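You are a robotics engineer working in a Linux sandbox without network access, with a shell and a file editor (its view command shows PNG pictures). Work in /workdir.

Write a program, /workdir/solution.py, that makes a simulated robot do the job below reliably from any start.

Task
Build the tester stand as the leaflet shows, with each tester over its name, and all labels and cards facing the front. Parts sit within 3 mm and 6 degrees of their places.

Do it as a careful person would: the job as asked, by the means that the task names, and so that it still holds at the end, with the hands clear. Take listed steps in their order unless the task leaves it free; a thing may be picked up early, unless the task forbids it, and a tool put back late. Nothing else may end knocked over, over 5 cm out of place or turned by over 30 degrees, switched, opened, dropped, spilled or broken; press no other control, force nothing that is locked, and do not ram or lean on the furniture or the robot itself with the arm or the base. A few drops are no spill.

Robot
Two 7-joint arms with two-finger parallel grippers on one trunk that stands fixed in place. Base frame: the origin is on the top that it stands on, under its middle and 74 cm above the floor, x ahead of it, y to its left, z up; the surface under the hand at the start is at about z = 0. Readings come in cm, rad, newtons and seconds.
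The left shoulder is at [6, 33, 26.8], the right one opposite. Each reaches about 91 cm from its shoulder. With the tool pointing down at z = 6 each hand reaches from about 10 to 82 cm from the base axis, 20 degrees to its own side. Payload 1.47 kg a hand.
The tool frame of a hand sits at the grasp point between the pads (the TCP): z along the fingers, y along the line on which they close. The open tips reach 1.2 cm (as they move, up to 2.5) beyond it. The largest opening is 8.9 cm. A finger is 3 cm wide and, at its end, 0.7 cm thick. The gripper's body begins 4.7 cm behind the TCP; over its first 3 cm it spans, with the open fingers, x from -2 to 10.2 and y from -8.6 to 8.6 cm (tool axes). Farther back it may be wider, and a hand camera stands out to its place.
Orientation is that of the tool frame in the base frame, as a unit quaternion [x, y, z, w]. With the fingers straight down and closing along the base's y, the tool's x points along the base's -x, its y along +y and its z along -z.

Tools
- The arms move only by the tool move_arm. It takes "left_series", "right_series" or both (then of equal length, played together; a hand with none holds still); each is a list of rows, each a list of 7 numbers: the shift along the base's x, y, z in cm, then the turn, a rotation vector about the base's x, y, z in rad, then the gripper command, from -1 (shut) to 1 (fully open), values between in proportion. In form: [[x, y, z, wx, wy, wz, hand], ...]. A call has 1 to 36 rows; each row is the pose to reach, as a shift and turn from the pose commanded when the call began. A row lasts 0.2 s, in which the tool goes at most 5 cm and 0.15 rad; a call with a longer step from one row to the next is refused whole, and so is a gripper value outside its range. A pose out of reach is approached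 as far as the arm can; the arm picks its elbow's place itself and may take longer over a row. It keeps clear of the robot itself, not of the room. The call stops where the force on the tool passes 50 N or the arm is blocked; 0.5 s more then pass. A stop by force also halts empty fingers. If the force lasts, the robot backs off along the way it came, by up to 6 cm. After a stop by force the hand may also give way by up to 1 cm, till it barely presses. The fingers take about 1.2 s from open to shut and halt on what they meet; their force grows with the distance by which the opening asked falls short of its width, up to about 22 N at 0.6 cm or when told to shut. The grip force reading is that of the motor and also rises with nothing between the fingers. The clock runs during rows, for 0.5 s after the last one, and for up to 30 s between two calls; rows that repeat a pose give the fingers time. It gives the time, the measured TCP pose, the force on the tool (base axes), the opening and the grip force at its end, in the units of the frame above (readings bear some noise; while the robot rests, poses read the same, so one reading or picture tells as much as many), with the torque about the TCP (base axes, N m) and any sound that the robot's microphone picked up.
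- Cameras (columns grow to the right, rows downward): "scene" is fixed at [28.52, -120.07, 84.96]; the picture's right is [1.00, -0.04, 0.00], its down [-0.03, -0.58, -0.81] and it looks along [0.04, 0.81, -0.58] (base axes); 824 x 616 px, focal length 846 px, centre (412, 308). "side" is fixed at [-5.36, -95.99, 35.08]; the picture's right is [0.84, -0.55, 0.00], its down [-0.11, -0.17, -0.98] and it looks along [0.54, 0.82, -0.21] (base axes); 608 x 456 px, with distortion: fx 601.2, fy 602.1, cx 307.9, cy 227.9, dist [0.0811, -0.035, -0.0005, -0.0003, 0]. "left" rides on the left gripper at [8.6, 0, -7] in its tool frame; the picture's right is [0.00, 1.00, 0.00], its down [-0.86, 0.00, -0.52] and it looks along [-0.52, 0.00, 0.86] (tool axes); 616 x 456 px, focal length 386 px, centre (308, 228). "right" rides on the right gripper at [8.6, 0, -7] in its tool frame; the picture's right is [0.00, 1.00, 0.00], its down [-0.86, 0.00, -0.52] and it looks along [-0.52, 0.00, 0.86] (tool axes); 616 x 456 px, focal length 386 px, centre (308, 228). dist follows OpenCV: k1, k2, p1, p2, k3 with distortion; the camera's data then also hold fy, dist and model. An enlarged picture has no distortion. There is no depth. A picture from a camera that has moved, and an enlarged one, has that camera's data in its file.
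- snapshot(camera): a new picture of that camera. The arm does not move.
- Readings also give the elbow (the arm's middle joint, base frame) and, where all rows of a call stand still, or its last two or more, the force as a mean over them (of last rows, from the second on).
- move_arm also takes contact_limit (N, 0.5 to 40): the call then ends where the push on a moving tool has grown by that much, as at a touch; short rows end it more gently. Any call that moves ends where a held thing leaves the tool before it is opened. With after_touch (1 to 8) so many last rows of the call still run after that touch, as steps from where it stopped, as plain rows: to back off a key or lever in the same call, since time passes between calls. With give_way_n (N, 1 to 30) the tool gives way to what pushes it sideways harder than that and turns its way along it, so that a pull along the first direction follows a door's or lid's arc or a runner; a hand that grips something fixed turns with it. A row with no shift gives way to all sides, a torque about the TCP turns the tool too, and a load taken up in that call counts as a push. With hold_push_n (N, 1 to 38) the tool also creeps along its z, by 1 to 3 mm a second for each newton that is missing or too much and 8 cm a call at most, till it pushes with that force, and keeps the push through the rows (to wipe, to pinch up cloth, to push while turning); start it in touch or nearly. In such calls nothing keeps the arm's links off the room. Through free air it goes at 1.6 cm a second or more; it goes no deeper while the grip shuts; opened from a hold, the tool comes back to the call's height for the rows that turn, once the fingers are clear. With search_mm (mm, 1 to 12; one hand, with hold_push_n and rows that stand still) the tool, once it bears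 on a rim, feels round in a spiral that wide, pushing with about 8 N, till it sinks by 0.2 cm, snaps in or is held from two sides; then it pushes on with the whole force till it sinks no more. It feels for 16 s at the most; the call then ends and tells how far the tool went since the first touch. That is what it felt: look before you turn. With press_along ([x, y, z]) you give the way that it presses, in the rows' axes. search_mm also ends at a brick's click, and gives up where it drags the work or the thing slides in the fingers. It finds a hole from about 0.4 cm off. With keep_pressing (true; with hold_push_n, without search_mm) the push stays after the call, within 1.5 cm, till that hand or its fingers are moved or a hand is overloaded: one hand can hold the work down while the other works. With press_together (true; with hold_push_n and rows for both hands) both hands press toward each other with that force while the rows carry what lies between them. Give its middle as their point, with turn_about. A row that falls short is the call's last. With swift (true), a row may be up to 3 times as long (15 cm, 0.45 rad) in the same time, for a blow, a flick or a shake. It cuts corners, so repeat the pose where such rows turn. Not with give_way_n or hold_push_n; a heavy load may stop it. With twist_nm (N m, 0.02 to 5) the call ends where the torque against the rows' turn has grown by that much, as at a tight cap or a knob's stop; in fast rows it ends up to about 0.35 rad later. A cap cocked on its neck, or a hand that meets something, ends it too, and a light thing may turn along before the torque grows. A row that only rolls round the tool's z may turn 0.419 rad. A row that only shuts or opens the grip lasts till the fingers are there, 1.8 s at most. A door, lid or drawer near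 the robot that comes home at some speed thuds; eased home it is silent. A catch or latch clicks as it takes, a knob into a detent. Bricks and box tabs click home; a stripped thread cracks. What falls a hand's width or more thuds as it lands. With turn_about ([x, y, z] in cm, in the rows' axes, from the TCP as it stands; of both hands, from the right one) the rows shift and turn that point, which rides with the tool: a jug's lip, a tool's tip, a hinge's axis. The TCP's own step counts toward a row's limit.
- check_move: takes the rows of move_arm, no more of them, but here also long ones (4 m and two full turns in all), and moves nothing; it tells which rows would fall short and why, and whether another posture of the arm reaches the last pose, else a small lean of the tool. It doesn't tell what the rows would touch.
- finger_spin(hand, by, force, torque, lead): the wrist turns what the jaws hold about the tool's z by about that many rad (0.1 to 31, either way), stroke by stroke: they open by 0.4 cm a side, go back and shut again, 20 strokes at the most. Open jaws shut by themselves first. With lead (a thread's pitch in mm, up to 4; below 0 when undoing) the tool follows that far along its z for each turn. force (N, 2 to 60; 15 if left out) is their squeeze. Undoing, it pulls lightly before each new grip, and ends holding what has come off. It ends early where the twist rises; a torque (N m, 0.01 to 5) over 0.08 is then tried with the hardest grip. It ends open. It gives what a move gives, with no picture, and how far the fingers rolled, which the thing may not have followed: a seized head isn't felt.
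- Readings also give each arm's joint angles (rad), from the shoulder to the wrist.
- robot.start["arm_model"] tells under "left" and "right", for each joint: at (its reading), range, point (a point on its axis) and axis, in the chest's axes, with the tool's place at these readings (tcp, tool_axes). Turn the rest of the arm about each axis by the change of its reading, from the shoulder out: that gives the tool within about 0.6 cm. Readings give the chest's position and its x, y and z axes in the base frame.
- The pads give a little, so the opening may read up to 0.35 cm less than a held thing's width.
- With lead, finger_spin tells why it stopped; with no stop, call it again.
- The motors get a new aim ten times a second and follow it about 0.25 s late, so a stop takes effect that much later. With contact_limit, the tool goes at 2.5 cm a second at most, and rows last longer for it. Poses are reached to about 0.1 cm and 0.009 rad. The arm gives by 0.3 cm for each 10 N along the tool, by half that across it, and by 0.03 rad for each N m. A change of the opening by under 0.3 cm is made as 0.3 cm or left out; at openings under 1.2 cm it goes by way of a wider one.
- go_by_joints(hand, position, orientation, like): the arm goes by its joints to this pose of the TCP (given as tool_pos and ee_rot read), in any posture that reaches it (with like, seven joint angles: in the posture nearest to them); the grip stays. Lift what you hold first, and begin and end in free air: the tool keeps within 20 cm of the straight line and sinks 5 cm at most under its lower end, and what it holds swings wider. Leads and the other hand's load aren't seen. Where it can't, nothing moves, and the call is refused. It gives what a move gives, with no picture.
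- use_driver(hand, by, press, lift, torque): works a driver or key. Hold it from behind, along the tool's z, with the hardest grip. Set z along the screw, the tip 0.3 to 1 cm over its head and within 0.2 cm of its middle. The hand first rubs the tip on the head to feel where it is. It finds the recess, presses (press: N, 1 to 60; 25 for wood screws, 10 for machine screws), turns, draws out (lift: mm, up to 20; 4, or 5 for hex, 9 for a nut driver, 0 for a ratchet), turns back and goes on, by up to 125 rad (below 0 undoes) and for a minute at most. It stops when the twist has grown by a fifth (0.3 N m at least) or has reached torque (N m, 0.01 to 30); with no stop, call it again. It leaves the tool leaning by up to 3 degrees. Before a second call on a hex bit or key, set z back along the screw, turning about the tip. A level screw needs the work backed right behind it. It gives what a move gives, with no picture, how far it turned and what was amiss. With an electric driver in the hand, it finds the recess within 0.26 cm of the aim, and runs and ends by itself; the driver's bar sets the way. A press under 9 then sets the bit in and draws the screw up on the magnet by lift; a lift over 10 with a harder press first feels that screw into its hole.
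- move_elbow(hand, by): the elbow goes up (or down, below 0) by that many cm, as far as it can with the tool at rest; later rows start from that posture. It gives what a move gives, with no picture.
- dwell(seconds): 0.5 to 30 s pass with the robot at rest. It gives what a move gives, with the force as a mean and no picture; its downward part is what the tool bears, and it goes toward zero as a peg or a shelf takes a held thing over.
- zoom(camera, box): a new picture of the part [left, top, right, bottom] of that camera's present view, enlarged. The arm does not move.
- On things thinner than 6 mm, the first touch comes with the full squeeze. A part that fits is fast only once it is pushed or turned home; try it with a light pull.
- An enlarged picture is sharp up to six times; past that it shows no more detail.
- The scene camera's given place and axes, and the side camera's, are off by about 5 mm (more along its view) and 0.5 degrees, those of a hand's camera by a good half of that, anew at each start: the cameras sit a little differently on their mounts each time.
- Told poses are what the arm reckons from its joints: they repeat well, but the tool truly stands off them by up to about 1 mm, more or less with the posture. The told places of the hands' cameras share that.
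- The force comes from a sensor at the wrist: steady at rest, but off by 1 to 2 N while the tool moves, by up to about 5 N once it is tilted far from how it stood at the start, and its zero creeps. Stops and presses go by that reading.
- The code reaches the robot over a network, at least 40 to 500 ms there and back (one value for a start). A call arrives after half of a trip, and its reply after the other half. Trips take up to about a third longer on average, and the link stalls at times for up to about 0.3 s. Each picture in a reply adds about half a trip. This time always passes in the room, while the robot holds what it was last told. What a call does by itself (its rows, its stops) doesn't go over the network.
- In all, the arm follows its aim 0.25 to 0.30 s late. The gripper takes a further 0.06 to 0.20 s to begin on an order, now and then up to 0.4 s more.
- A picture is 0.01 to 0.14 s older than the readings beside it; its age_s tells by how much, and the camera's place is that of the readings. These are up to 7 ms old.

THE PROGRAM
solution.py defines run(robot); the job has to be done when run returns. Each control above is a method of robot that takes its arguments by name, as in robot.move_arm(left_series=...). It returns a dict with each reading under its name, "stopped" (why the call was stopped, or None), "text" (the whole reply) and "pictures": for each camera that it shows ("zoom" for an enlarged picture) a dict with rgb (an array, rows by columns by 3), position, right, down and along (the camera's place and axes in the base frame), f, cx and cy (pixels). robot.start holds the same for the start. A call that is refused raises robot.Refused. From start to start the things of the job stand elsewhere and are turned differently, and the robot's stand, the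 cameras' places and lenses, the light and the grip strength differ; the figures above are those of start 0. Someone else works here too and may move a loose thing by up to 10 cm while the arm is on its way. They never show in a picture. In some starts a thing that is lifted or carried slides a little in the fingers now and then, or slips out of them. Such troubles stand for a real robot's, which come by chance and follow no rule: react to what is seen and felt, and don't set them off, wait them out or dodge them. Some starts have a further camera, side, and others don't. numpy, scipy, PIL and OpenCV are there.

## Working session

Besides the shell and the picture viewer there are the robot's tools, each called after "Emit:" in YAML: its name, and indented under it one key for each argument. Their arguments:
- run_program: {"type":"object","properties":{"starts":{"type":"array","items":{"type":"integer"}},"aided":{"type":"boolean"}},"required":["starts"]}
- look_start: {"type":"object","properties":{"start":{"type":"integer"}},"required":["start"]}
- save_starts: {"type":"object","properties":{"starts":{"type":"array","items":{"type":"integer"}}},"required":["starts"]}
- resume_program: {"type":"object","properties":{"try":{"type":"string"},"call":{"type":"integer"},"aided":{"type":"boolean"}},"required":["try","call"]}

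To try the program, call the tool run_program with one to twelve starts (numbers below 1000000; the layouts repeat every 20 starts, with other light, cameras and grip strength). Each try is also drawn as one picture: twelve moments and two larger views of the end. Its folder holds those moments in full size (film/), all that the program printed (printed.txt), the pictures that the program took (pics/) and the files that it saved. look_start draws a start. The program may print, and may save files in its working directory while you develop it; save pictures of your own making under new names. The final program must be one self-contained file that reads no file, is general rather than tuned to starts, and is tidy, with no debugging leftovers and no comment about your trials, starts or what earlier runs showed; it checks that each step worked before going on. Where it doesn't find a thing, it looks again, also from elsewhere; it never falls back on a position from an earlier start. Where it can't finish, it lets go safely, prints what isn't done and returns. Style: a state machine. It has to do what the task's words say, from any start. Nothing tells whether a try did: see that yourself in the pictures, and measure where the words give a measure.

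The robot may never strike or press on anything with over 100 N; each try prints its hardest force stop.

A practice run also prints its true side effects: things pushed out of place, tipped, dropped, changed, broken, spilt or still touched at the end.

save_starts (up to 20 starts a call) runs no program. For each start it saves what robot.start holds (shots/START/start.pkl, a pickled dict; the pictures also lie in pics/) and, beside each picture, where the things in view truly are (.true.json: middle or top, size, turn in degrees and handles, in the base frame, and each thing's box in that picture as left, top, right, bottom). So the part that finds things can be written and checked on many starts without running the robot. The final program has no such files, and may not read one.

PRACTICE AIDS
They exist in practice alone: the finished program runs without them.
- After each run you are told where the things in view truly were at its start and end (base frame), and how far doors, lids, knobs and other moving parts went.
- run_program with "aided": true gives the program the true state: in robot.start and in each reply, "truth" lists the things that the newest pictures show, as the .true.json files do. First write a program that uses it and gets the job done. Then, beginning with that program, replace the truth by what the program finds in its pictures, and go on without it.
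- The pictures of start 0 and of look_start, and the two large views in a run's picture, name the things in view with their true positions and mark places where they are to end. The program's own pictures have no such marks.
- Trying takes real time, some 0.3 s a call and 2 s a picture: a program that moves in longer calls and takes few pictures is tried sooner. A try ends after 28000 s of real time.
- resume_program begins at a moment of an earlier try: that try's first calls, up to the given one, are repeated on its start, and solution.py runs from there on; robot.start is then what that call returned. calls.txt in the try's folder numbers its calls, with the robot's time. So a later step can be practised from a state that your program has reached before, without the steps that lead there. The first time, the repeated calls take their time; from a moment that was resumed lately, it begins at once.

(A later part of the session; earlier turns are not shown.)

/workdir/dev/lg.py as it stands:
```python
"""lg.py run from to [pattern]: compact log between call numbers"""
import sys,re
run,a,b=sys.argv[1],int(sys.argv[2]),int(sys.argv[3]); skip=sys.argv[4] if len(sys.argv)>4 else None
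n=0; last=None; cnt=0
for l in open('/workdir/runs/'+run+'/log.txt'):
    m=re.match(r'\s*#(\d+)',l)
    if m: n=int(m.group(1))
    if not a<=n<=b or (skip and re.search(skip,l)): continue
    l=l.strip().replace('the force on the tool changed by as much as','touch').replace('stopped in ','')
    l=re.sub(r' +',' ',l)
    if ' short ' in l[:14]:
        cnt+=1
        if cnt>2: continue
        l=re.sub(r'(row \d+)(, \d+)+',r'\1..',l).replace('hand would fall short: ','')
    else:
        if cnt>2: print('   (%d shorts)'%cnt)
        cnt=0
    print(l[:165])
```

```bash
cd /workdir; python3 dev/lg.py 041_start135 502 900 "short|ink" | cut -c1-230 | head -150
```

```text
#502 track hand lotion right -> True [ 24.1 -38.41 0.63] y134.3 t0.1 sup [1.0]
#502 t=784 rt=469 MAKE_PLAN hand lotion
plan right cost 0.9 w 3.9 yaw -136>4 lean 35 final
#510 t=802 rt=477 APPROACH hand lotion
#514 track hand lotion right -> True [ 24.1 -38.33 0.65] y134.2 t0.1 sup [1.0]
#515 t=809 rt=480 TAKE hand lotion
#517 move_arm right [24.39, -38.11, 8.85] F [-0.3, -0.1, -0.5] w 5.71
#518 track hand lotion right -> True [ 24.08 -38.38 0.66] y134.7 t0.1 sup [0.98]
width 3.85 held-nominal [-0. -0.01 0.06 -0.34 0.09 -0.39]
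#519 t=818 rt=483 LIFT hand lotion
#520 move_arm right [24.37, -38.03, 12.03] F [-0.6, -0.1, -0.9] w 3.85
#521 check_load hand lotion right -> True [ 24.06 -38.29 3.8 ] y134.5 t0.9 sup [0.95]
weight 0.4
#521 t=820 rt=484 CARRY hand lotion
#523 move_arm right [19.97, -21.26, 13.72] F [-0.2, -0.2, -0.2] w 2.03 row 29 (right hand): the held thing left the tool; the commanded
TROUBLE the right hand was stopped on its way: row 29 (right hand): the held thing left the tool; the commanded pose is now the measured one
#523 t=828 rt=488 RECOVER hand lotion
#525 move_arm right [19.96, -21.32, 22.01] F [-0.4, -0.2, -0.4] w 4.93
#525 t=834 rt=490 ASSESS hand lotion
#536 search basket -> True [37.12 -5.84 0.06] y-89.8 t1.1 sup 0.91 cpu 2
#547 search leaflet -> True [ 41.07 -43.66 0.2 ] y-99.0 t0.5 sup 1.00 cpu 2
#556 search hand lotion -> True [ 18.86 -22.53 1.14] y-169.9 t91.0 sup 0.96 cpu 23
#577 measure_seated right post -> True [ 32.04 -18.22 0.45] y-85.7 t0.2 sup 0.89
#577 measure_seated left post -> True [30.71 0.03 0.41] y-85.4 t0.1 sup 0.84
#577 measure_seated header card -> True [31.36 -9.05 2.39] y-85.5 t0.3 sup 0.9
#577 measure_seated plinth -> True [27.05 -9.43 1.65] y-85.5 t0.3 sup 0.91
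#577 measure_seated night lotion -> True [27.14 -9.53 3.36] y-86.5 t0.3 sup 0.92
#577 measure_seated foot talc -> True [ 27.5 -16.54 1. ] y-87.0 t0.1 sup 0.95
#577 measure_seated stand -> False [27.16 -9.4 0.05] y-85.7 t0.1 sup 0.9
#577 t=936 rt=597 CHOOSE hand lotion
#577 t=936 rt=597 LOCATE hand lotion
#580 track hand lotion right -> True [ 18.85 -22.54 1.23] y-170.1 t91.7 sup [1.0]
#589 inspect hand lotion -> None [ 18.87 -22.57 1.19] y-169.8 t91.0 sup [0.97, 1.0, 1.0]
#592 track hand lotion right -> True [ 18.88 -22.55 1.23] y-169.9 t91.3 sup [1.0]
#592 t=960 rt=607 MAKE_PLAN hand lotion
plan right cost 4.9 w 3.7 yaw -80>45 lean -45 relay [23.22 5.04 0. ] y-45.0 t0.0
#599 t=967 rt=723 APPROACH hand lotion
#603 track hand lotion right -> True [ 18.88 -22.52 1.19] y-169.9 t91.1 sup [1.0]
#604 t=1003 rt=726 TAKE hand lotion
#606 move_arm right [17.81, -16.35, 3.1] F [-0.4, -0.2, -0.5] w 4.58
#607 track hand lotion right -> True [ 18.86 -22.52 1.12] y-169.9 t90.3 sup [0.9]
width 3.74 held-nominal [-0.01 0.12 0.03 -0.18 0.16 -0.26]
#609 t=1015 rt=730 LIFT hand lotion
#610 move_arm right [17.63, -16.4, 6.29] F [-0.1, -0.3, -1.2] w 3.74
#611 check_load hand lotion right -> True [ 18.85 -22.47 4.32] y-168.8 t90.6 sup [0.93]
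weight 0.8
#611 t=1018 rt=732 CARRY hand lotion
#614 move_arm right [15.66, 6.31, 10.81] F [-0.4, -0.5, -0.7] w 0.17 row 26 (right hand): the held thing left the tool; the commanded
TROUBLE the right hand was stopped on its way: row 26 (right hand): the held thing left the tool; the commanded pose is now the measured one
#614 t=1032 rt=740 RECOVER hand lotion
#616 move_arm right [15.64, 6.31, 22.01] F [-0.7, -0.1, -0.9] w 4.65
#616 t=1039 rt=742 ASSESS hand lotion
#629 search hand lotion -> True [13.42 5.88 1.18] y-78.4 t91.2 sup 0.81 cpu 23
#650 measure_seated right post -> True [ 32.04 -18.23 0.45] y-85.7 t0.2 sup 0.91
#650 measure_seated left post -> True [30.69 0.02 0.41] y-85.5 t0.1 sup 0.81
#650 measure_seated header card -> True [31.36 -9.06 2.39] y-85.5 t0.3 sup 0.91
#650 measure_seated plinth -> True [27.04 -9.43 1.64] y-85.5 t0.2 sup 0.91
#650 measure_seated night lotion -> True [27.12 -9.54 3.36] y-86.4 t0.3 sup 0.92
#650 measure_seated foot talc -> True [ 27.49 -16.54 1. ] y-86.8 t0.1 sup 0.95
#650 measure_seated stand -> False [27.16 -9.4 0.04] y-85.8 t0.1 sup 0.91
#650 t=1101 rt=798 CHOOSE hand lotion
#650 t=1101 rt=798 LOCATE hand lotion
#657 track hand lotion left -> True [13.43 5.87 1.21] y-78.5 t91.7 sup [0.95]
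#668 inspect hand lotion -> None [13.4 5.85 1.17] y-78.4 t91.1 sup [0.88, 0.57, 0.93]
#671 track hand lotion left -> True [13.41 5.86 1.22] y-78.4 t91.2 sup [1.0]
#671 t=1142 rt=816 MAKE_PLAN hand lotion
plan left cost 9.7 w 3.9 yaw -168>90 lean 90 relay [ 14.22 -17.82 1.11] y-180.0 t90.0
#681 t=1150 rt=909 APPROACH hand lotion
#686 track hand lotion left -> True [13.42 5.8 1.21] y-78.5 t90.4 sup [1.0]
#687 t=1190 rt=912 TAKE hand lotion
#689 move_arm left [11.92, 5.46, 3.3] F [0.3, -0.2, 0.1] w 5.71
#690 track hand lotion left -> True [13.46 5.79 1.2 ] y-78.5 t90.3 sup [1.0]
width 3.92 held-nominal [-0.03 0.06 -0.05 -0.12 -0.05 0.3 ]
#692 t=1202 rt=916 LIFT hand lotion
#693 move_arm left [12.04, 5.58, 6.45] F [1.5, 0.9, -1.5] w 3.92
#694 check_load hand lotion left -> True [13.5 5.81 4.5 ] y-78.4 t91.5 sup [1.0]
weight 1.4
#694 t=1204 rt=917 CARRY hand lotion
#697 move_arm left [14.25, -16.39, 12.44] F [0.1, -0.7, 0.4] w 0.0 row 7 (left hand): the held thing left the tool; the commanded p
TROUBLE the left hand was stopped on its way: row 7 (left hand): the held thing left the tool; the commanded pose is now the measured one
#697 t=1215 rt=924 RECOVER hand lotion
#699 move_arm left [14.29, -16.33, 22.09] F [-0.1, -0.3, -0.3] w 4.93
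#699 t=1222 rt=926 ASSESS hand lotion
#710 search hand lotion -> True [ 11.84 -28.06 1.19] y176.8 t91.2 sup 0.98 cpu 21
#731 measure_seated right post -> True [ 32.03 -18.23 0.44] y-85.7 t0.2 sup 0.91
#731 measure_seated left post -> True [30.69 0.02 0.4 ] y-85.4 t0.1 sup 0.82
#731 measure_seated header card -> True [31.35 -9.07 2.38] y-85.5 t0.3 sup 0.9
#731 measure_seated plinth -> True [27.03 -9.44 1.64] y-85.5 t0.3 sup 0.91
#731 measure_seated night lotion -> True [27.11 -9.55 3.36] y-86.6 t0.3 sup 0.93
#731 measure_seated foot talc -> True [ 27.49 -16.55 1. ] y-86.9 t0.0 sup 0.95
#731 measure_seated stand -> False [27.15 -9.41 0.04] y-85.8 t0.1 sup 0.91
#731 t=1278 rt=980 CHOOSE hand lotion
#731 t=1278 rt=980 LOCATE hand lotion
#734 track hand lotion right -> True [ 11.83 -28.08 1.17] y176.8 t91.5 sup [0.94]
#751 inspect hand lotion -> None [ 11.83 -28.09 1.17] y177.0 t91.1 sup [0.96, 0.97, 0.94]
#755 track hand lotion right -> True [ 11.88 -28.09 1.2 ] y177.0 t91.1 sup [1.0]
#755 t=1307 rt=996 MAKE_PLAN hand lotion
plan left cost 4.2 w 3.7 yaw 87>4 lean 45 final
#759 t=1312 rt=1022 APPROACH hand lotion
#763 track hand lotion left -> True [ 11.96 -28.08 1.27] y-2.9 t91.2 sup [1.0]
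#764 t=1338 rt=1026 TAKE hand lotion
#766 move_arm left [12.34, -21.88, 3.08] F [-0.3, -0.1, 0.2] w 5.53
#767 track hand lotion left -> True [ 11.97 -28.07 1.35] y-2.8 t91.8 sup [1.0]
width 3.71 held-nominal [-0.06 -0.07 0.03 0.08 0.07 0.06]
#769 t=1350 rt=1030 LIFT hand lotion
#770 move_arm left [12.32, -21.8, 6.38] F [0.8, 0.2, -2.6] w 3.71
#771 move_arm left [12.29, -21.85, 6.24] F [-0.3, -0.1, 0.2] w 0.49 row 2 (left hand): the held thing left the tool; the commanded p
#773 move_arm left [12.29, -21.88, 15.09] F [0.1, -0.5, -0.1] w 4.72
TROUBLE the hand lotion was caught on something
#773 t=1359 rt=1033 RECOVER hand lotion
#774 move_arm left [12.24, -21.82, 21.96] F [-0.1, -0.2, -0.2] w 4.72
#774 t=1363 rt=1034 CHOOSE hand lotion
#774 t=1363 rt=1034 LOCATE hand lotion
#781 track hand lotion right -> False [ 12.01 -28.08 4.31] y-3.0 t91.8 sup [0.1]
#797 search hand lotion -> True [ 11.47 -27.59 1.19] y173.9 t91.4 sup 0.96 cpu 24
#806 inspect hand lotion -> None [ 11.51 -27.52 1.19] y174.2 t91.3 sup [0.97, 0.98, 0.97]
#810 track hand lotion right -> True [ 11.54 -27.55 1.22] y174.3 t91.2 sup [0.98]
#810 t=1433 rt=1085 MAKE_PLAN hand lotion
plan left cost 4.5 w 3.9 yaw 84>4 lean 45 final
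#814 t=1437 rt=1110 APPROACH hand lotion
#818 track hand lotion left -> True [ 11.61 -27.57 1.26] y-5.6 t91.4 sup [1.0]
#819 t=1463 rt=1113 TAKE hand lotion
#821 move_arm left [12.45, -19.26, 3.29] F [0.0, -0.5, 0.1] w 5.71
#822 track hand lotion left -> True [ 11.64 -27.53 1.32] y-5.6 t91.8 sup [1.0]
width 3.88 held-nominal [ 0.04 0.02 0.01 -0.58 0.37 -0.66]
#823 t=1474 rt=1116 LIFT hand lotion
#824 move_arm left [12.37, -19.23, 6.48] F [0.1, 1.2, -0.9] w 3.88
#825 check_load hand lotion left -> True [ 11.63 -27.47 2.82] y-5.7 t81.1 sup [0.91]
weight 1.0
#825 t=1476 rt=1118 CARRY hand lotion
#828 t=1490 rt=1124 ALIGN hand lotion
#842 measure_load hand lotion left -> True [28.06 -2.26 5.95] y-90.6 t13.9 sup [1.0, 1.0, 0.72, 1.0, 0.96, 1.0]
#842 measure_load stand left -> True [27.22 -9.36 0.03] y-85.8 t0.1 sup [0.92, 0.98, 0.86, 0.93, 0.91, 0.98]
#860 measure_load hand lotion left -> True [26.38 -2.16 2.91] y-87.6 t0.6 sup [0.88, 0.99, 0.73, 1.0, 0.99, 1.0]
#860 measure_load stand left -> True [27.18 -9.37 0.04] y-85.8 t0.1 sup [0.85, 0.96, 0.92, 0.95, 0.9, 0.98]
#879 measure_load hand lotion left -> True [26.5 -2.13 2.92] y-85.8 t0.4 sup [0.7, 1.0, 0.91, 0.98, 1.0, 1.0]
#879 measure_load stand left -> True [27.17 -9.36 0.02] y-85.7 t0.1 sup [0.94, 0.98, 0.75, 0.92, 0.9, 0.97]
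miss 0.043 held-nominal [ -2.59 -0.02 1.76 3.72 -23.88 4.93]
#882 t=1574 rt=1178 INSERT hand lotion
#883 move_arm left [24.72, -2.59, 10.11] F [0.7, -0.2, 0.3] w 3.85 row 19 (left hand): touch
left 0.06
#883 t=1579 rt=1180 RELEASE hand lotion
#885 move_arm left [24.71, -2.51, 15.78] F [0.4, -0.2, -0.5] w 4.83
#885 t=1583 rt=1182 VERIFY hand lotion
#892 measure_seated hand lotion -> True [26.42 -2.22 0.96] y-85.3 t0.2 sup [1.0, 1.0, 0.9, 1.0]
#892 measure_seated stand -> False [27.14 -9.41 0.03] y-85.7 t0.1 sup [0.91, 0.98, 0.88, 0.98]
on stand [-0. 0.01 0.03 -0.24 0.13 0.44]
#892 t=1587 rt=1185 CHOOSE hand lotion
#892 t=1587 rt=1185 LOCATE price ticket
#898 track price ticket left -> True [19.97 18.76 0.75] y-89.7 t0.1 sup [1.0]
```

```bash
cd /workdir; cat src/a_*; cat src/b_*
```

```text
import collections
import contextlib
import functools
import itertools
from dataclasses import dataclass

import cv2
import numpy as np
from scipy.spatial.transform import Rotation

EX, EY, EZ = np.eye(3)
AXES = (EZ, -EZ, EX, -EX, EY, -EY)


# ---------------------------------------------------------------- rigid motions
# A pose is a 4 x 4 matrix in cm; angles are in degrees unless named otherwise.

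def pose(at=(0, 0, 0), turn=None):
    T = np.eye(4)
    T[:3, 3] = at
    if turn is not None:
        T[:3, :3] = turn
    return T


def shift(x=0.0, y=0.0, z=0.0):
    return pose((x, y, z))


def spin(axis, degrees):
    return pose(turn=Rotation.from_rotvec(np.radians(degrees) * np.asarray(axis, float)).as_matrix())


def twist(x):
    """The pose for a shift and a rotation vector (rad)."""
    return pose(x[:3], Rotation.from_rotvec(x[3:]).as_matrix())


def inverse(T):
    return pose(-T[:3, :3].T @ T[:3, 3], T[:3, :3].T)


def carry(T, points):
    return np.asarray(points, float) @ T[:3, :3].T + T[:3, 3]


def step_between(A, B):
    """Shift and rotation vector (rad), in base axes, that lead from pose A to pose B."""
    return np.r_[B[:3, 3] - A[:3, 3], Rotation.from_matrix(B[:3, :3] @ A[:3, :3].T).as_rotvec()]


def stepped(A, step):
    return pose(A[:3, 3] + step[:3], Rotation.from_rotvec(step[3:]).as_matrix() @ A[:3, :3])


def apart(A, B):
    """Distance and angle between two poses."""
    step = step_between(A, B)
    return np.linalg.norm(step[:3]), np.degrees(np.linalg.norm(step[3:]))


def raised(T, dz):
    return shift(z=dz) @ T


def heading(T):
    return np.degrees(np.arctan2(T[1, 0], T[0, 0]))


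def turned(T, point, degrees):
    """A pose turned about the vertical through a point."""
    return pose(point) @ spin(EZ, degrees) @ pose(-np.asarray(point)) @ T


def uppermost(T):
    """The direction, along one of a pose's own axes, that points up most nearly."""
    return max(AXES, key=lambda axis: axis @ T[2, :3])


def tilt(T):
    return np.degrees(np.arccos(np.clip(T[2, 2], -1, 1)))


def turn_onto(a, b):
    """The least turn that takes one direction to another."""
    return pose(turn=Rotation.align_vectors([b], [a])[0].as_matrix())


def levelled(T, z):
    return pose((T[0, 3], T[1, 3], z)) @ spin(EZ, heading(T))


def unit(v):
    return v / np.maximum(np.linalg.norm(v, axis=-1, keepdims=True), 1e-9)


def dot(a, b):
    return np.sum(a * b, axis=-1)


# ---------------------------------------------------------------- shapes
# A shape's frame lies in the middle of its foot: x to the right as seen from the front,
# y to the back, z up.

EDGE_PITCH = 0.25


def oval(a, b, power, angles):
    c, s = np.cos(angles), np.sin(angles)
    r = (np.abs(c) ** power + np.abs(s) ** power) ** (-1 / power)
    return np.stack([a * r * c, b * r * s], axis=-1)


def box_span(start, ray, low, high):
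    """Where the lines start + t * ray enter and leave a box."""
    ray = np.where(np.abs(ray) < 1e-9, 1e-9, ray)
    t0, t1 = (low - start) / ray, (high - start) / ray
    return np.minimum(t0, t1).max(axis=-1), np.maximum(t0, t1).min(axis=-1)


def box_distance(points, low, high):
    beyond = np.maximum(low - points, points - high)
    return np.linalg.norm(np.maximum(beyond, 0), axis=-1) + np.minimum(beyond.max(axis=-1), 0)


def box_corners(low, high):
    return np.array(list(itertools.product(*zip(low, high))))


def box_skin(low, high, pitch):
    """Points on the faces of a box."""
    lines = [np.linspace(a, b, int(np.ceil(abs(b - a) / pitch)) + 1) for a, b in zip(low, high)]
    grid = np.stack(np.meshgrid(*lines, indexing="ij"), axis=-1)
    outer = np.ones(grid.shape[:3], bool)
    outer[1:-1, 1:-1, 1:-1] = False
    return grid[outer]


class Blocks:
    """A shape made of boxes with rounded edges and of holes with chamfered mouths."""

    def __init__(self):
        self.boxes = []
        self.edges = np.zeros((0, 15))

    def add_edge(self, points, tangent, normal_a, normal_b, radius=0.0, weight=1.0, detail=0.0):
        """An edge between two faces. One of a hole has a detail: the width it takes to tell it."""
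        columns = [np.broadcast_to(v, points.shape) for v in (points, tangent, normal_a, normal_b)]
        extras = np.broadcast_to([radius, weight, detail], (len(points), 3))
        self.edges = np.vstack([self.edges, np.hstack(columns + [extras])])

    def add_line(self, a, b, normal_a, normal_b, radius=0.0, weight=1.0, detail=0.0):
        length = np.linalg.norm(b - a)
        count = max(2, int(length / EDGE_PITCH + 0.5))
        trim = min(0.3 * length, 0.08 + radius)
        along = np.linspace(trim, length - trim, count)[:, None]
        self.add_edge(a + along * unit(b - a), unit(b - a), normal_a, normal_b, radius, weight, detail)

    def add_box(self, size, at=(0, 0, 0), radius=0.0, weight=1.0, foot_weight=0.3):
        half = np.array(size) / 2
        middle = np.array(at) + EZ * half[2]
        self.boxes.append((middle - half, middle + half))
        axes = np.eye(3)
        for i, j, k in ((0, 1, 2), (1, 0, 2), (2, 0, 1)):
            for sj, sk in itertools.product((-1, 1), repeat=2):
                centre = middle + sj * half[j] * axes[j] + sk * half[k] * axes[k]
                share = foot_weight if k == 2 and sk < 0 else 1.0
                self.add_line(centre - half[i] * axes[i], centre + half[i] * axes[i],
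                              sj * axes[j], sk * axes[k], radius, weight * share)
        return self

    def add_square_hole(self, at, size, chamfer):
        half = np.array(size) / 2
        for (i, out), side in itertools.product(((0, EX), (1, EY)), (-1, 1)):
            along, slope = np.cross(EZ, out), unit(EZ - side * out)
            for grow, depth, other, detail in ((chamfer, 0, EZ, chamfer), (0, chamfer, -side * out, 1.0)):
                centre = np.array(at) + side * out * (half[i] + grow) - EZ * depth
                reach = along * (half[1 - i] + grow)
                self.add_line(centre - reach, centre + reach, slope, other, detail=detail)
        return self

    def add_oval_hole(self, at, size, power, chamfer):
        angles = np.linspace(0, 2 * np.pi, 48, endpoint=False)
        ring = np.c_[oval(size[0] / 2, size[1] / 2, power, angles), np.zeros(len(angles))]
        tangent = unit(np.roll(ring, -1, 0) - np.roll(ring, 1, 0))
        out = np.cross(tangent, EZ)
        self.add_edge(ring + at + chamfer * out, tangent, unit(EZ - out), EZ, detail=chamfer)
        self.add_edge(ring + at - chamfer * EZ, tangent, unit(EZ - out), -out, detail=1.0)
        return self

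    @property
    def bounds(self):
        return np.min([b[0] for b in self.boxes], 0), np.max([b[1] for b in self.boxes], 0)

    def contour(self, eye, focal):
        """Points of the edges seen from the eye, the direction across each, and their weights."""
        points, tangent, a, b = (self.edges[:, i:i + 3] for i in (0, 3, 6, 9))
        radius, weight, detail = self.edges[:, 12:13], self.edges[:, 13], self.edges[:, 14]
        ray = unit(eye - points)
        sees_a, sees_b = dot(a, ray) > 0, dot(b, ray) > 0
        across = unit(np.cross(ray, tangent))
        across *= np.where(dot(across, a + b) < 0, -1, 1)[:, None]
        inner = sees_a & sees_b
        points = points + radius * (np.where(inner[:, None], unit(a + b), across) - a - b)
        weight = weight * np.where(inner & (radius[:, 0] > 0), 0.3, 1.0) * np.sqrt(1 - dot(ray, tangent) ** 2)
        keep = (sees_a | sees_b) & (np.abs(dot(ray, tangent)) < 0.985)
        resolved = detail * focal > 3 * np.linalg.norm(eye - points, axis=1)
        hidden = self.hides(points, eye, -0.02 - 0.3 * radius.max())
        keep &= np.where(detail > 0, (resolved | ~inner) & (ray[:, 2] > 0.1), ~hidden)
        return points[keep], across[keep], weight[keep]

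    def hides(self, points, eye, margin):
        hidden = np.zeros(len(points), bool)
        for low, high in self.boxes:
            enter, leave = box_span(points, eye - points, low - margin, high + margin)
            hidden |= (enter < leave) & (leave > 0) & (enter < 1)
        return hidden

    def distance(self, points):
        return np.min([box_distance(points, low, high) for low, high in self.boxes], axis=0)

    def hull(self):
        return np.vstack([box_skin(low, high, 1.0) for low, high in self.boxes])

    def surface(self, eye):
        """Points that lie well within the shape's outline."""
        low, high = self.boxes[0]
        return low + (high - low) * np.array(list(itertools.product((0.12, 0.37, 0.63, 0.88), (0.15, 0.85), (0.55, 0.85))))

    def face_depth(self, x, z):
        return np.full_like(x, self.bounds[1][1])


class Sheet(Blocks):
    """A thin box that is coloured on its front alone."""

    def surface(self, eye):
        half_width, half_depth, height = self.bounds[1]
        points = np.array([(x * half_width, -half_depth, z * height)
                           for x, z in itertools.product((-0.8, -0.4, 0, 0.4, 0.8), (0.45, 0.7))])
        return points[unit(points - eye)[:, 1] > 0.12]


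class Bottle:
    """A shape with oval sections, given as rows of height, half width and half depth."""

    def __init__(self, sections, power, cap_from, cap_power):
        self.sections = np.array(sections, float)
        self.power, self.cap_from, self.cap_power = power, cap_from, cap_power
        top = self.sections[-1, 0]
        corner = np.array([*self.sections[:, 1:].max(axis=0), top])
        self.bounds = corner * [-1, -1, 0], corner
        self.boxes = [self.bounds]
        run = np.r_[0, np.cumsum(np.linalg.norm(np.diff(self.sections, axis=0), axis=1))]
        stops = np.linspace(0, run[-1], int(top / 0.1))
        z, a, b = (np.interp(stops, run, column)[:, None] for column in self.sections.T)
        angles = np.linspace(0, 2 * np.pi, 64, endpoint=False)
        rings = oval(a, b, self.power_at(z), angles)
        self.skin = np.dstack([rings, np.broadcast_to(z, rings.shape[:2])])
        around = np.roll(self.skin, -1, 1) - np.roll(self.skin, 1, 1)
        self.normals = unit(np.cross(around, np.gradient(self.skin, axis=0)))
        self.normals[0], self.normals[-1] = -EZ, EZ
        a, b = self.half_widths(cap_from)
        self.seam = np.c_[oval(a, b, self.power_at(cap_from), angles[::2]), np.full(32, cap_from)]

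    def power_at(self, z):
        return np.interp(z, [self.cap_from - 1, self.cap_from], [self.power, self.cap_power])

    def half_widths(self, z):
        return (np.interp(z, self.sections[:, 0], self.sections[:, i]) for i in (1, 2))

    def contour(self, eye, focal):
        facing = dot(self.normals, unit(eye - self.skin))
        points, across, weights = [], [], []
        for axis, weight in ((0, 0.7), (1, 0.4)):
            ahead = [np.roll(v, -1, axis) for v in (facing, self.skin, self.normals)]
            turns = facing * ahead[0] < 0
            turns[-1] &= axis == 1
            share = (facing[turns] / (facing[turns] - ahead[0][turns]))[:, None]
            points.append(self.skin[turns] * (1 - share) + ahead[1][turns] * share)
            across.append(unit(self.normals[turns] * (1 - share) + ahead[2][turns] * share))
            weights.append(np.full(len(share), weight))
        tangent, ray = unit(np.roll(self.seam, -1, 0) - np.roll(self.seam, 1, 0)), unit(eye - self.seam)
        front = dot(np.cross(tangent, EZ), ray) > 0.15
        points.append(self.seam[front])
        across.append(unit(np.cross(ray, tangent))[front])
        weights.append(np.ones(front.sum()))
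        points, across, weights = (np.concatenate(v) for v in (points, across, weights))
        keep = ~self.hides(points, eye, -0.05)
        return points[keep], across[keep], weights[keep]

    def hides(self, points, eye, margin):
        low, high = self.bounds
        enter, leave = box_span(points, eye - points, low - margin, high + margin)
        enter = np.maximum(enter, 0)
        hidden = enter < leave
        t = np.linspace(enter[hidden], leave[hidden], 24)[..., None]
        x, y, z = np.moveaxis(points[hidden] + t * (eye - points[hidden]), -1, 0)
        a, b = (np.maximum(w + margin, 1e-3) for w in self.half_widths(z))
        power = self.power_at(z)
        hidden[hidden] = (np.abs(x / a) ** power + np.abs(y / b) ** power < 1).any(axis=0)
        return hidden

    def distance(self, points):
        x, y, z = np.moveaxis(points, -1, 0)
        a, b = self.half_widths(np.clip(z, 0.3, self.bounds[1][2] - 0.3))
        power = self.power_at(z)
        level = np.maximum((np.abs(x / a) ** power + np.abs(y / b) ** power) ** (1 / power), 1e-6)
        beyond = np.stack([0.9 * np.hypot(x, y) * (1 - 1 / level), np.maximum(-z, z - self.bounds[1][2])])
        return np.linalg.norm(np.maximum(beyond, 0), axis=0) + np.minimum(beyond.max(axis=0), 0)

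    def hull(self):
        return np.vstack([self.skin[:-1:8, ::4].reshape(-1, 3), self.skin[-1, ::4]])

    def surface(self, eye):
        points, normals = (v[4::6, ::5].reshape(-1, 3) for v in (self.skin, self.normals))
        points = points[dot(normals, unit(eye - points)) > 0.35]
        return points[~self.hides(points, eye, -0.05)]

    def face_depth(self, x, z):
        a, b = self.half_widths(z)
        return b * np.maximum(1 - np.abs(x / a) ** self.power, 0) ** (1 / self.power)


OPEN = 8.9
WRIST = 24.7
CAMERA_BOXES = [((3.5, -0.6, -12.8), (8.2, 0.6, -9.0)), ((8.4, -1.2, -7.1), (9.9, 1.2, -6.5)),
                ((7.5, -1.2, -7.8), (10.3, 1.2, -7.1)), ((7.5, -1.2, -9.9), (10.7, 1.2, -7.8))]


def finger_tip(width):
    """How far the finger tips reach beyond the TCP at an opening."""
    return np.sqrt(5.5 ** 2 - (width / 2 - 0.82) ** 2) - 3.0


@functools.lru_cache(maxsize=None)
def gripper_boxes(width):
    """The gripper as boxes in its tool frame, the two fingers first."""
    tip, half = finger_tip(width), width / 2
    boxes = [((-1.5, half, tip - 4.1), (1.5, half + 0.65, tip)),
             ((-0.8, half, tip - 4.1), (0.8, half + 1.3, tip - 0.8)),
             ((-1.4, half, -4.8), (1.4, half + 1.6, tip - 4.1))]
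    joint, elbow = np.array([0, half + 1.2, tip - 4.6]), np.array([0, 4.55 + 0.42 * width, tip - 6.7 - 0.17 * width])
    for a, b in ((joint, elbow), (elbow, np.array([0, 4.0, -8.5]))):
        boxes += [(middle - (0.75, 0.55, 0.55), middle + (0.75, 0.55, 0.55)) for middle in np.linspace(a, b, 6)]
    boxes = [box for low, high in boxes
             for box in ((low, high), ((low[0], -high[1], low[2]), (high[0], -low[1], high[2])))]
    boxes += [((-2.0, -5.1, -8.2), (3.0, 5.1, -4.7)), ((-2.6, -3.5, -8.2), (3.3, 3.5, -6.5)),
              ((-2.8, -5.1, -15.0), (3.2, 5.1, -8.2)), ((-3.7, -3.7, -26.0), (3.7, 3.7, -8.2)),
              ((-5.5, -1.7, -11.9), (-3.2, 1.7, -8.2)), *CAMERA_BOXES]
    return [(np.array(low), np.array(high)) for low, high in boxes]


@functools.lru_cache(maxsize=None)
def gripper_skin(width, pitch=0.7):
    return np.vstack([box_skin(low, high, pitch) for low, high in gripper_boxes(width)])


def wrist_skin():
    """Points around all that the wrist's side joint may take up, whichever way it is turned."""
    ring = oval(12.5, 12.5, 2, np.arange(24) * np.pi / 12)
    return np.vstack([np.c_[ring * share, np.full(24, z - WRIST)] for share, z in ((1, -3), (1, 3), (0.7, 5))])


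class Arm:
    """The links of an arm, as a string of balls through the given points."""

    RADIUS = 7.0

    def __init__(self, joints):
        self.balls = np.vstack([np.linspace(a, b, 8) for a, b in itertools.pairwise(joints)])

    def hides(self, points, eye, margin):
        rays, balls = points - eye, self.balls - eye
        along = np.clip(balls @ rays.T / dot(rays, rays), 0, 1)
        return (np.linalg.norm(balls[:, None] - along[..., None] * rays, axis=-1) < self.RADIUS + margin).any(axis=0)


def gripper_shape(width, with_camera):
    shape = Blocks()
    shape.boxes = gripper_boxes(round(width, 1))[:None if with_camera else -len(CAMERA_BOXES)]
    return shape
```

```bash
cd /workdir; cat src/d_*; sed -n 300,330p src/e_parts.py; awk 'length>120{print FILENAME": "FNR": "length}' src/*.py
```

```text
# ---------------------------------------------------------------- fitting shapes to pictures

class Placed:
    """Anything whose pose T can be estimated: a thing, a camera's mount or an arm's error."""

    def __init__(self, T=None, shape=None):
        self.T = np.eye(4) if T is None else T
        self.shape = shape

    def hides(self, points, eye, margin):
        back = inverse(self.T)
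        return self.shape.hides(carry(back, points), carry(back, eye), margin)


class Mount(Placed):
    """How a camera truly sits on its hand and, once it is calibrated, how it renders white."""

    def __init__(self):
        super().__init__()
        self.white = None


class View:
    """One picture, the pose of its camera and the parts of the robot that may hide things."""

    def __init__(self, picture, side, mount=None, error=None, limbs=()):
        self.rgb, self.side = np.asarray(picture["rgb"], np.float32), side
        self.f, self.centre = picture["f"], np.array([picture["cx"], picture["cy"]]) - 0.5
        self.size = np.array(self.rgb.shape[1::-1])
        axes = np.column_stack([picture[key] for key in ("right", "down", "along")])
        self.told = pose(picture["position"], Rotation.from_matrix(axes).as_matrix())
        self.mount, self.error, self.limbs = mount or Mount(), error or Placed(), list(limbs)
        self.blurs = {}

    @property
    def camera(self):
        return self.error.T @ self.told @ self.mount.T

    @property
    def eye(self):
        return self.camera[:3, 3]

    def project(self, points):
        """Pixels and depths of points in the base frame."""
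        local = carry(inverse(self.camera), points)
        depth = np.maximum(local[..., 2], 1e-3)
        return self.centre + self.f * local[..., :2] / depth[..., None], depth

    def rays(self, pixels):
        flat = (np.asarray(pixels, float) - self.centre) / self.f
        return np.concatenate([flat, np.ones_like(flat[..., :1])], axis=-1) @ self.camera[:3, :3].T

    def within(self, pixels, border=0.0):
        return np.all((pixels >= border) & (pixels <= self.size - 1 - border), axis=-1)

    def blurred(self, sigma):
        sigma = 0.7 * 2 ** max(0, round(np.log2(sigma / 0.7)))
        if sigma not in self.blurs:
            self.blurs[sigma] = cv2.GaussianBlur(self.rgb, (0, 0), sigma)
        return self.blurs[sigma]

    def slope(self, points):
        """How the pixels of points change with their places: n x 2 x 3."""
        pixels, depth = self.project(points)
        axes = self.camera[:3, :3].T
        return (self.f * axes[:2] - (pixels - self.centre)[..., None] * axes[2]) / depth[:, None, None]


def sample(image, pixels):
    flat = np.asarray(pixels, np.float32).reshape(-1, 2)
    padded = np.zeros((len(flat) // 1024 + 1, 1024, 2), np.float32)
    padded.reshape(-1, 2)[:len(flat)] = flat
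    values = cv2.remap(image, padded, None, cv2.INTER_LINEAR, borderMode=cv2.BORDER_REPLICATE)
    return values.reshape(-1, *image.shape[2:])[:len(flat)].reshape(pixels.shape[:-1] + image.shape[2:])


class EdgeMatch:
    """The edges that a picture shows near the contour of a thing, up to reach (cm) away."""

    TAPS, PEAKS = 29, 4

    def __init__(self, view, thing, reach, others):
        self.view, self.thing = view, thing
        eye = view.eye
        local, across, weight = thing.shape.contour(carry(inverse(thing.T), eye), view.f)
        points = carry(thing.T, local)
        pixels, depth = view.project(points)
        keep = view.within(pixels, 4) & (depth > 3)
        for other in view.limbs + [other for other in others if other is not thing]:
            keep[keep] = ~other.hides(points[keep], eye, 0.06)
        self.local, self.weight, self.pixels, self.whole = local[keep], weight[keep], pixels[keep], weight.sum()
        self.scale = view.f / depth[keep]
        if len(self.local):
            self.normal = unit((across[keep] @ thing.T[:3, :3].T @ view.camera[:3, :3])[:, :2])
            self.find_peaks(reach)

    def find_peaks(self, reach):
        half = self.TAPS // 2
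        self.span = np.maximum(reach * self.scale, 2.0)
        step = np.maximum(self.span / (half - 2), 0.5)
        sideways = self.normal[:, ::-1] * [1, -1] * np.maximum(0.04 * self.scale, 0.7)[:, None]
        offsets = np.arange(-half, half + 1) * step[:, None]
        line = self.pixels[:, None] + offsets[..., None] * self.normal[:, None]
        image = self.view.blurred(0.7 * np.median(step))
        profile = np.mean([sample(image, line + k * sideways[:, None]) for k in range(-2, 3)], axis=0)
        change = np.linalg.norm(profile[:, 2:] - profile[:, :-2], axis=-1) / np.minimum(step, 1)[:, None]
        change /= np.sqrt(np.maximum(profile[:, 1:-1].mean(axis=-1), 30) / 130)
        before, middle, after = change[:, :-2], change[:, 1:-1], change[:, 2:]
        peak = (middle > before) & (middle >= after) & self.view.within(line[:, 2:-2], 1)
        best = np.argsort(-middle * peak, axis=1)[:, :self.PEAKS]
        before, middle, after, peak, offsets = (np.take_along_axis(v, best, 1) for v in (
            before, middle, after, peak, offsets[:, 2:-2]))
        bend = np.minimum(before - 2 * middle + after, -1e-6)
        self.found = offsets + step[:, None] * np.clip(0.5 * (before - after) / bend, -0.5, 0.5)
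        floor = np.maximum(7.0, 0.25 * middle[:, :1])
        self.belief = peak * middle ** 3 / (middle ** 3 + floor ** 3)

    def gaps(self, width):
        """For each point, the way (px) to its likely edge and the trust in that edge."""
        points = carry(self.thing.T, self.local)
        way = self.found - dot(self.view.project(points)[0] - self.pixels, self.normal)[:, None]
        odds = self.belief * np.exp(-0.5 * (way / width[:, None]) ** 2)
        total = odds.sum(axis=1)
        return points, dot(odds, way) / np.maximum(total, 1e-9), total / (total + 0.15)


def fit(views, things, free, reaches=(0.6, 0.3, 0.15, 0.1), others=()):
    """Adjusts the poses in free till the things' contours lie on the pictures' edges.

    free maps each pose holder to its likely error (3 shifts in cm, 3 turns in degrees), in its
    own frame or, given as a pair, in another frame. Returns the remaining errors likewise.
    """
    holders = list(free)
    frames = [free[h][1] if isinstance(free[h], tuple) and len(free[h]) == 2 else h.T for h in holders]
    spreads = [free[h][0] if isinstance(free[h], tuple) and len(free[h]) == 2 else free[h] for h in holders]
    units = np.tile([1, 1, 1] + [np.pi / 180] * 3, len(holders))
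    prior = np.diag((np.maximum(np.concatenate(spreads), 1e-4) * units) ** -2.0)
    starts = [inverse(frame) @ holder.T for frame, holder in zip(frames, holders)]
    x, normal = np.zeros(len(prior)), prior
    for reach in reaches:
        matches = [EdgeMatch(view, thing, reach, [*things, *others]) for view in views for thing in things]
        for share in (0.6, 0.45, 0.3, 0.22, 0.22):
            normal, pull = prior.copy(), -prior @ x
            for match in matches:
                if not len(match.local):
                    continue
                view, width = match.view, np.maximum(share * match.span, 0.7)
                points, way, trust = match.gaps(width)
                slope = np.einsum("ni,nij->nj", match.normal, view.slope(points))
                rows = np.zeros((len(points), len(x)))
                for holder, sign, outer in ((match.thing, 1, np.eye(4)), (view.error, -1, np.eye(4)),
                                            (view.mount, -1, view.error.T @ view.told)):
                    if holder in free:
                        i = 6 * holders.index(holder)
                        frame = outer @ frames[i // 6] @ pose(x[i:i + 3])
                        rows[:, i:i + 3] = sign * slope @ frame[:3, :3]
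                        rows[:, i + 3:i + 6] = sign * np.cross(points - frame[:3, 3], slope) @ frame[:3, :3]
                weight = trust * match.weight / (1.0 + (0.03 * match.scale) ** 2 + width ** 2)
                normal += rows.T @ (rows * weight[:, None])
                pull += rows.T @ (way * weight)
            x += np.linalg.solve(normal, pull)
            for i, holder in enumerate(holders):
                holder.T = frames[i] @ twist(x[6 * i:6 * i + 6]) @ starts[i]
    errors = np.sqrt(np.diag(np.linalg.inv(normal))) / units
    return {holder: errors[6 * i:6 * i + 6] for i, holder in enumerate(holders)}


def tally(views, thing, others, slack=0.05):
    """How much of a thing's contour lies on edges, how much of it is visible and how much there is."""
    got = visible = whole = 0.0
    for view in views:
        match = EdgeMatch(view, thing, 3 * slack, others)
        whole += match.whole
        if len(match.local):
            close = np.abs(match.found) < np.maximum(slack * match.scale, 1.0)[:, None]
            got += match.weight @ np.minimum(1.5 * (match.belief * close).max(axis=1), 1)
            visible += match.weight.sum()
    return got, visible, whole


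def support(views, thing, others=(), slack=0.05, least=0.0):
    """The share of a thing's visible contour that lies on edges; the least share of it counts as visible."""
    got, visible, whole = tally(views, thing, others, slack)
    return got / max(visible, least * whole, 10.0)


def evidence(views, thing, others):
    """How much more of a thing's visible contour lies on edges than off them."""
    got, visible, _ = tally(views, thing, others)
    return 2 * got - visible


def is_clear(view, thing, others):
    """Whether a picture has a good part of a thing's place in sight."""
    _, visible, whole = tally([view], thing, others)
    return visible > 0.4 * whole


def best_fit(views, thing, tries, others, enough):
    """Fits a thing from each try (pose, likely error, reaches) till one is good enough. Returns the best support."""
    best, best_pose = 0.0, thing.T
    for thing.T, spread, reaches in tries:
        fit(views, [thing], {thing: spread}, reaches, others)
        score = support(views, thing, others)
        if score > best + 0.02:
            best, best_pose = score, thing.T
        if best > enough:
            break
    thing.T = best_pose
    return best
                    (6.6, 2.05, 1.29), (8.27, 2.03, 1.29), (8.4, 1.95, 1.21), (8.47, 0.58, 0.43)], 2.84, 6.56, 2.23)


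class Kit:
    """The things of the job; parts lists them in the order of the leaflet's steps."""

    def __init__(self):
        self.stand, self.card_board, self.tester_board = make_stand(), make_card_board(), make_tester_board()
        self.backdrop, self.trunk = make_backdrop(), make_trunk()
        self.scenery = {make_basket(): self.stand, make_leaflet(): self.tester_board}
        self.posts = [make_post("right post", 1), make_post("left post", -1)]
        self.header, self.plinth, self.ticket = make_header(), make_plinth(), make_ticket()
        self.testers = [
            make_tester("night lotion", NIGHT_LOTION, WINE, BROWN, (0, MIDDLE_ROW, 3.3), 4.8, 6.3),
            make_tester("foot talc", FOOT_TALC, SKY, WHITE, (POCKET_X, MIDDLE_ROW, 0.9), STAND_TOP, 7.3),
            make_tester("hand lotion", HAND_LOTION, ORANGE, GREEN, (-POCKET_X, MIDDLE_ROW, 0.9), STAND_TOP, 7.6)]
        self.parts = [*self.posts, self.header, self.plinth, *self.testers, self.ticket]
        self.holders = {self.posts[0]: shift(6.5, -0.5, 0.8), self.posts[1]: shift(-6.5, -0.5, 0.8),
                        self.header: shift(0, 6.22, 0.8), self.ticket: shift(0, -5.8, 0.8)}

    def things(self, *but):
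        return [thing for thing in (self.stand, self.card_board, self.tester_board, *self.parts)
                if thing.known and thing not in but]

    def back(self):
        """How far back the stand and the boards reach."""
        return max((carry(base.T, base.corners)[:, 0].max() for base in self.things(*self.parts)), default=38.0)

    def known_scenery(self):
        return [thing for thing in self.scenery if thing.known]

src/b_shapes.py: 130: 123
src/e_parts.py: 64: 125
src/e_parts.py: 88: 122
src/e_parts.py: 226: 121
src/e_parts.py: 281: 122
src/e_parts.py: 285: 125
src/e_parts.py: 353: 123
src/e_parts.py: 385: 124
src/g_find.py: 72: 123
src/g_find.py: 77: 122
src/g_find.py: 79: 121
src/g_find.py: 122: 129
src/h_plan.py: 64: 123
src/h_plan.py: 367: 130
src/j_eyes.py: 82: 123
src/j_eyes.py: 256: 124
src/k_job.py: 98: 123
```

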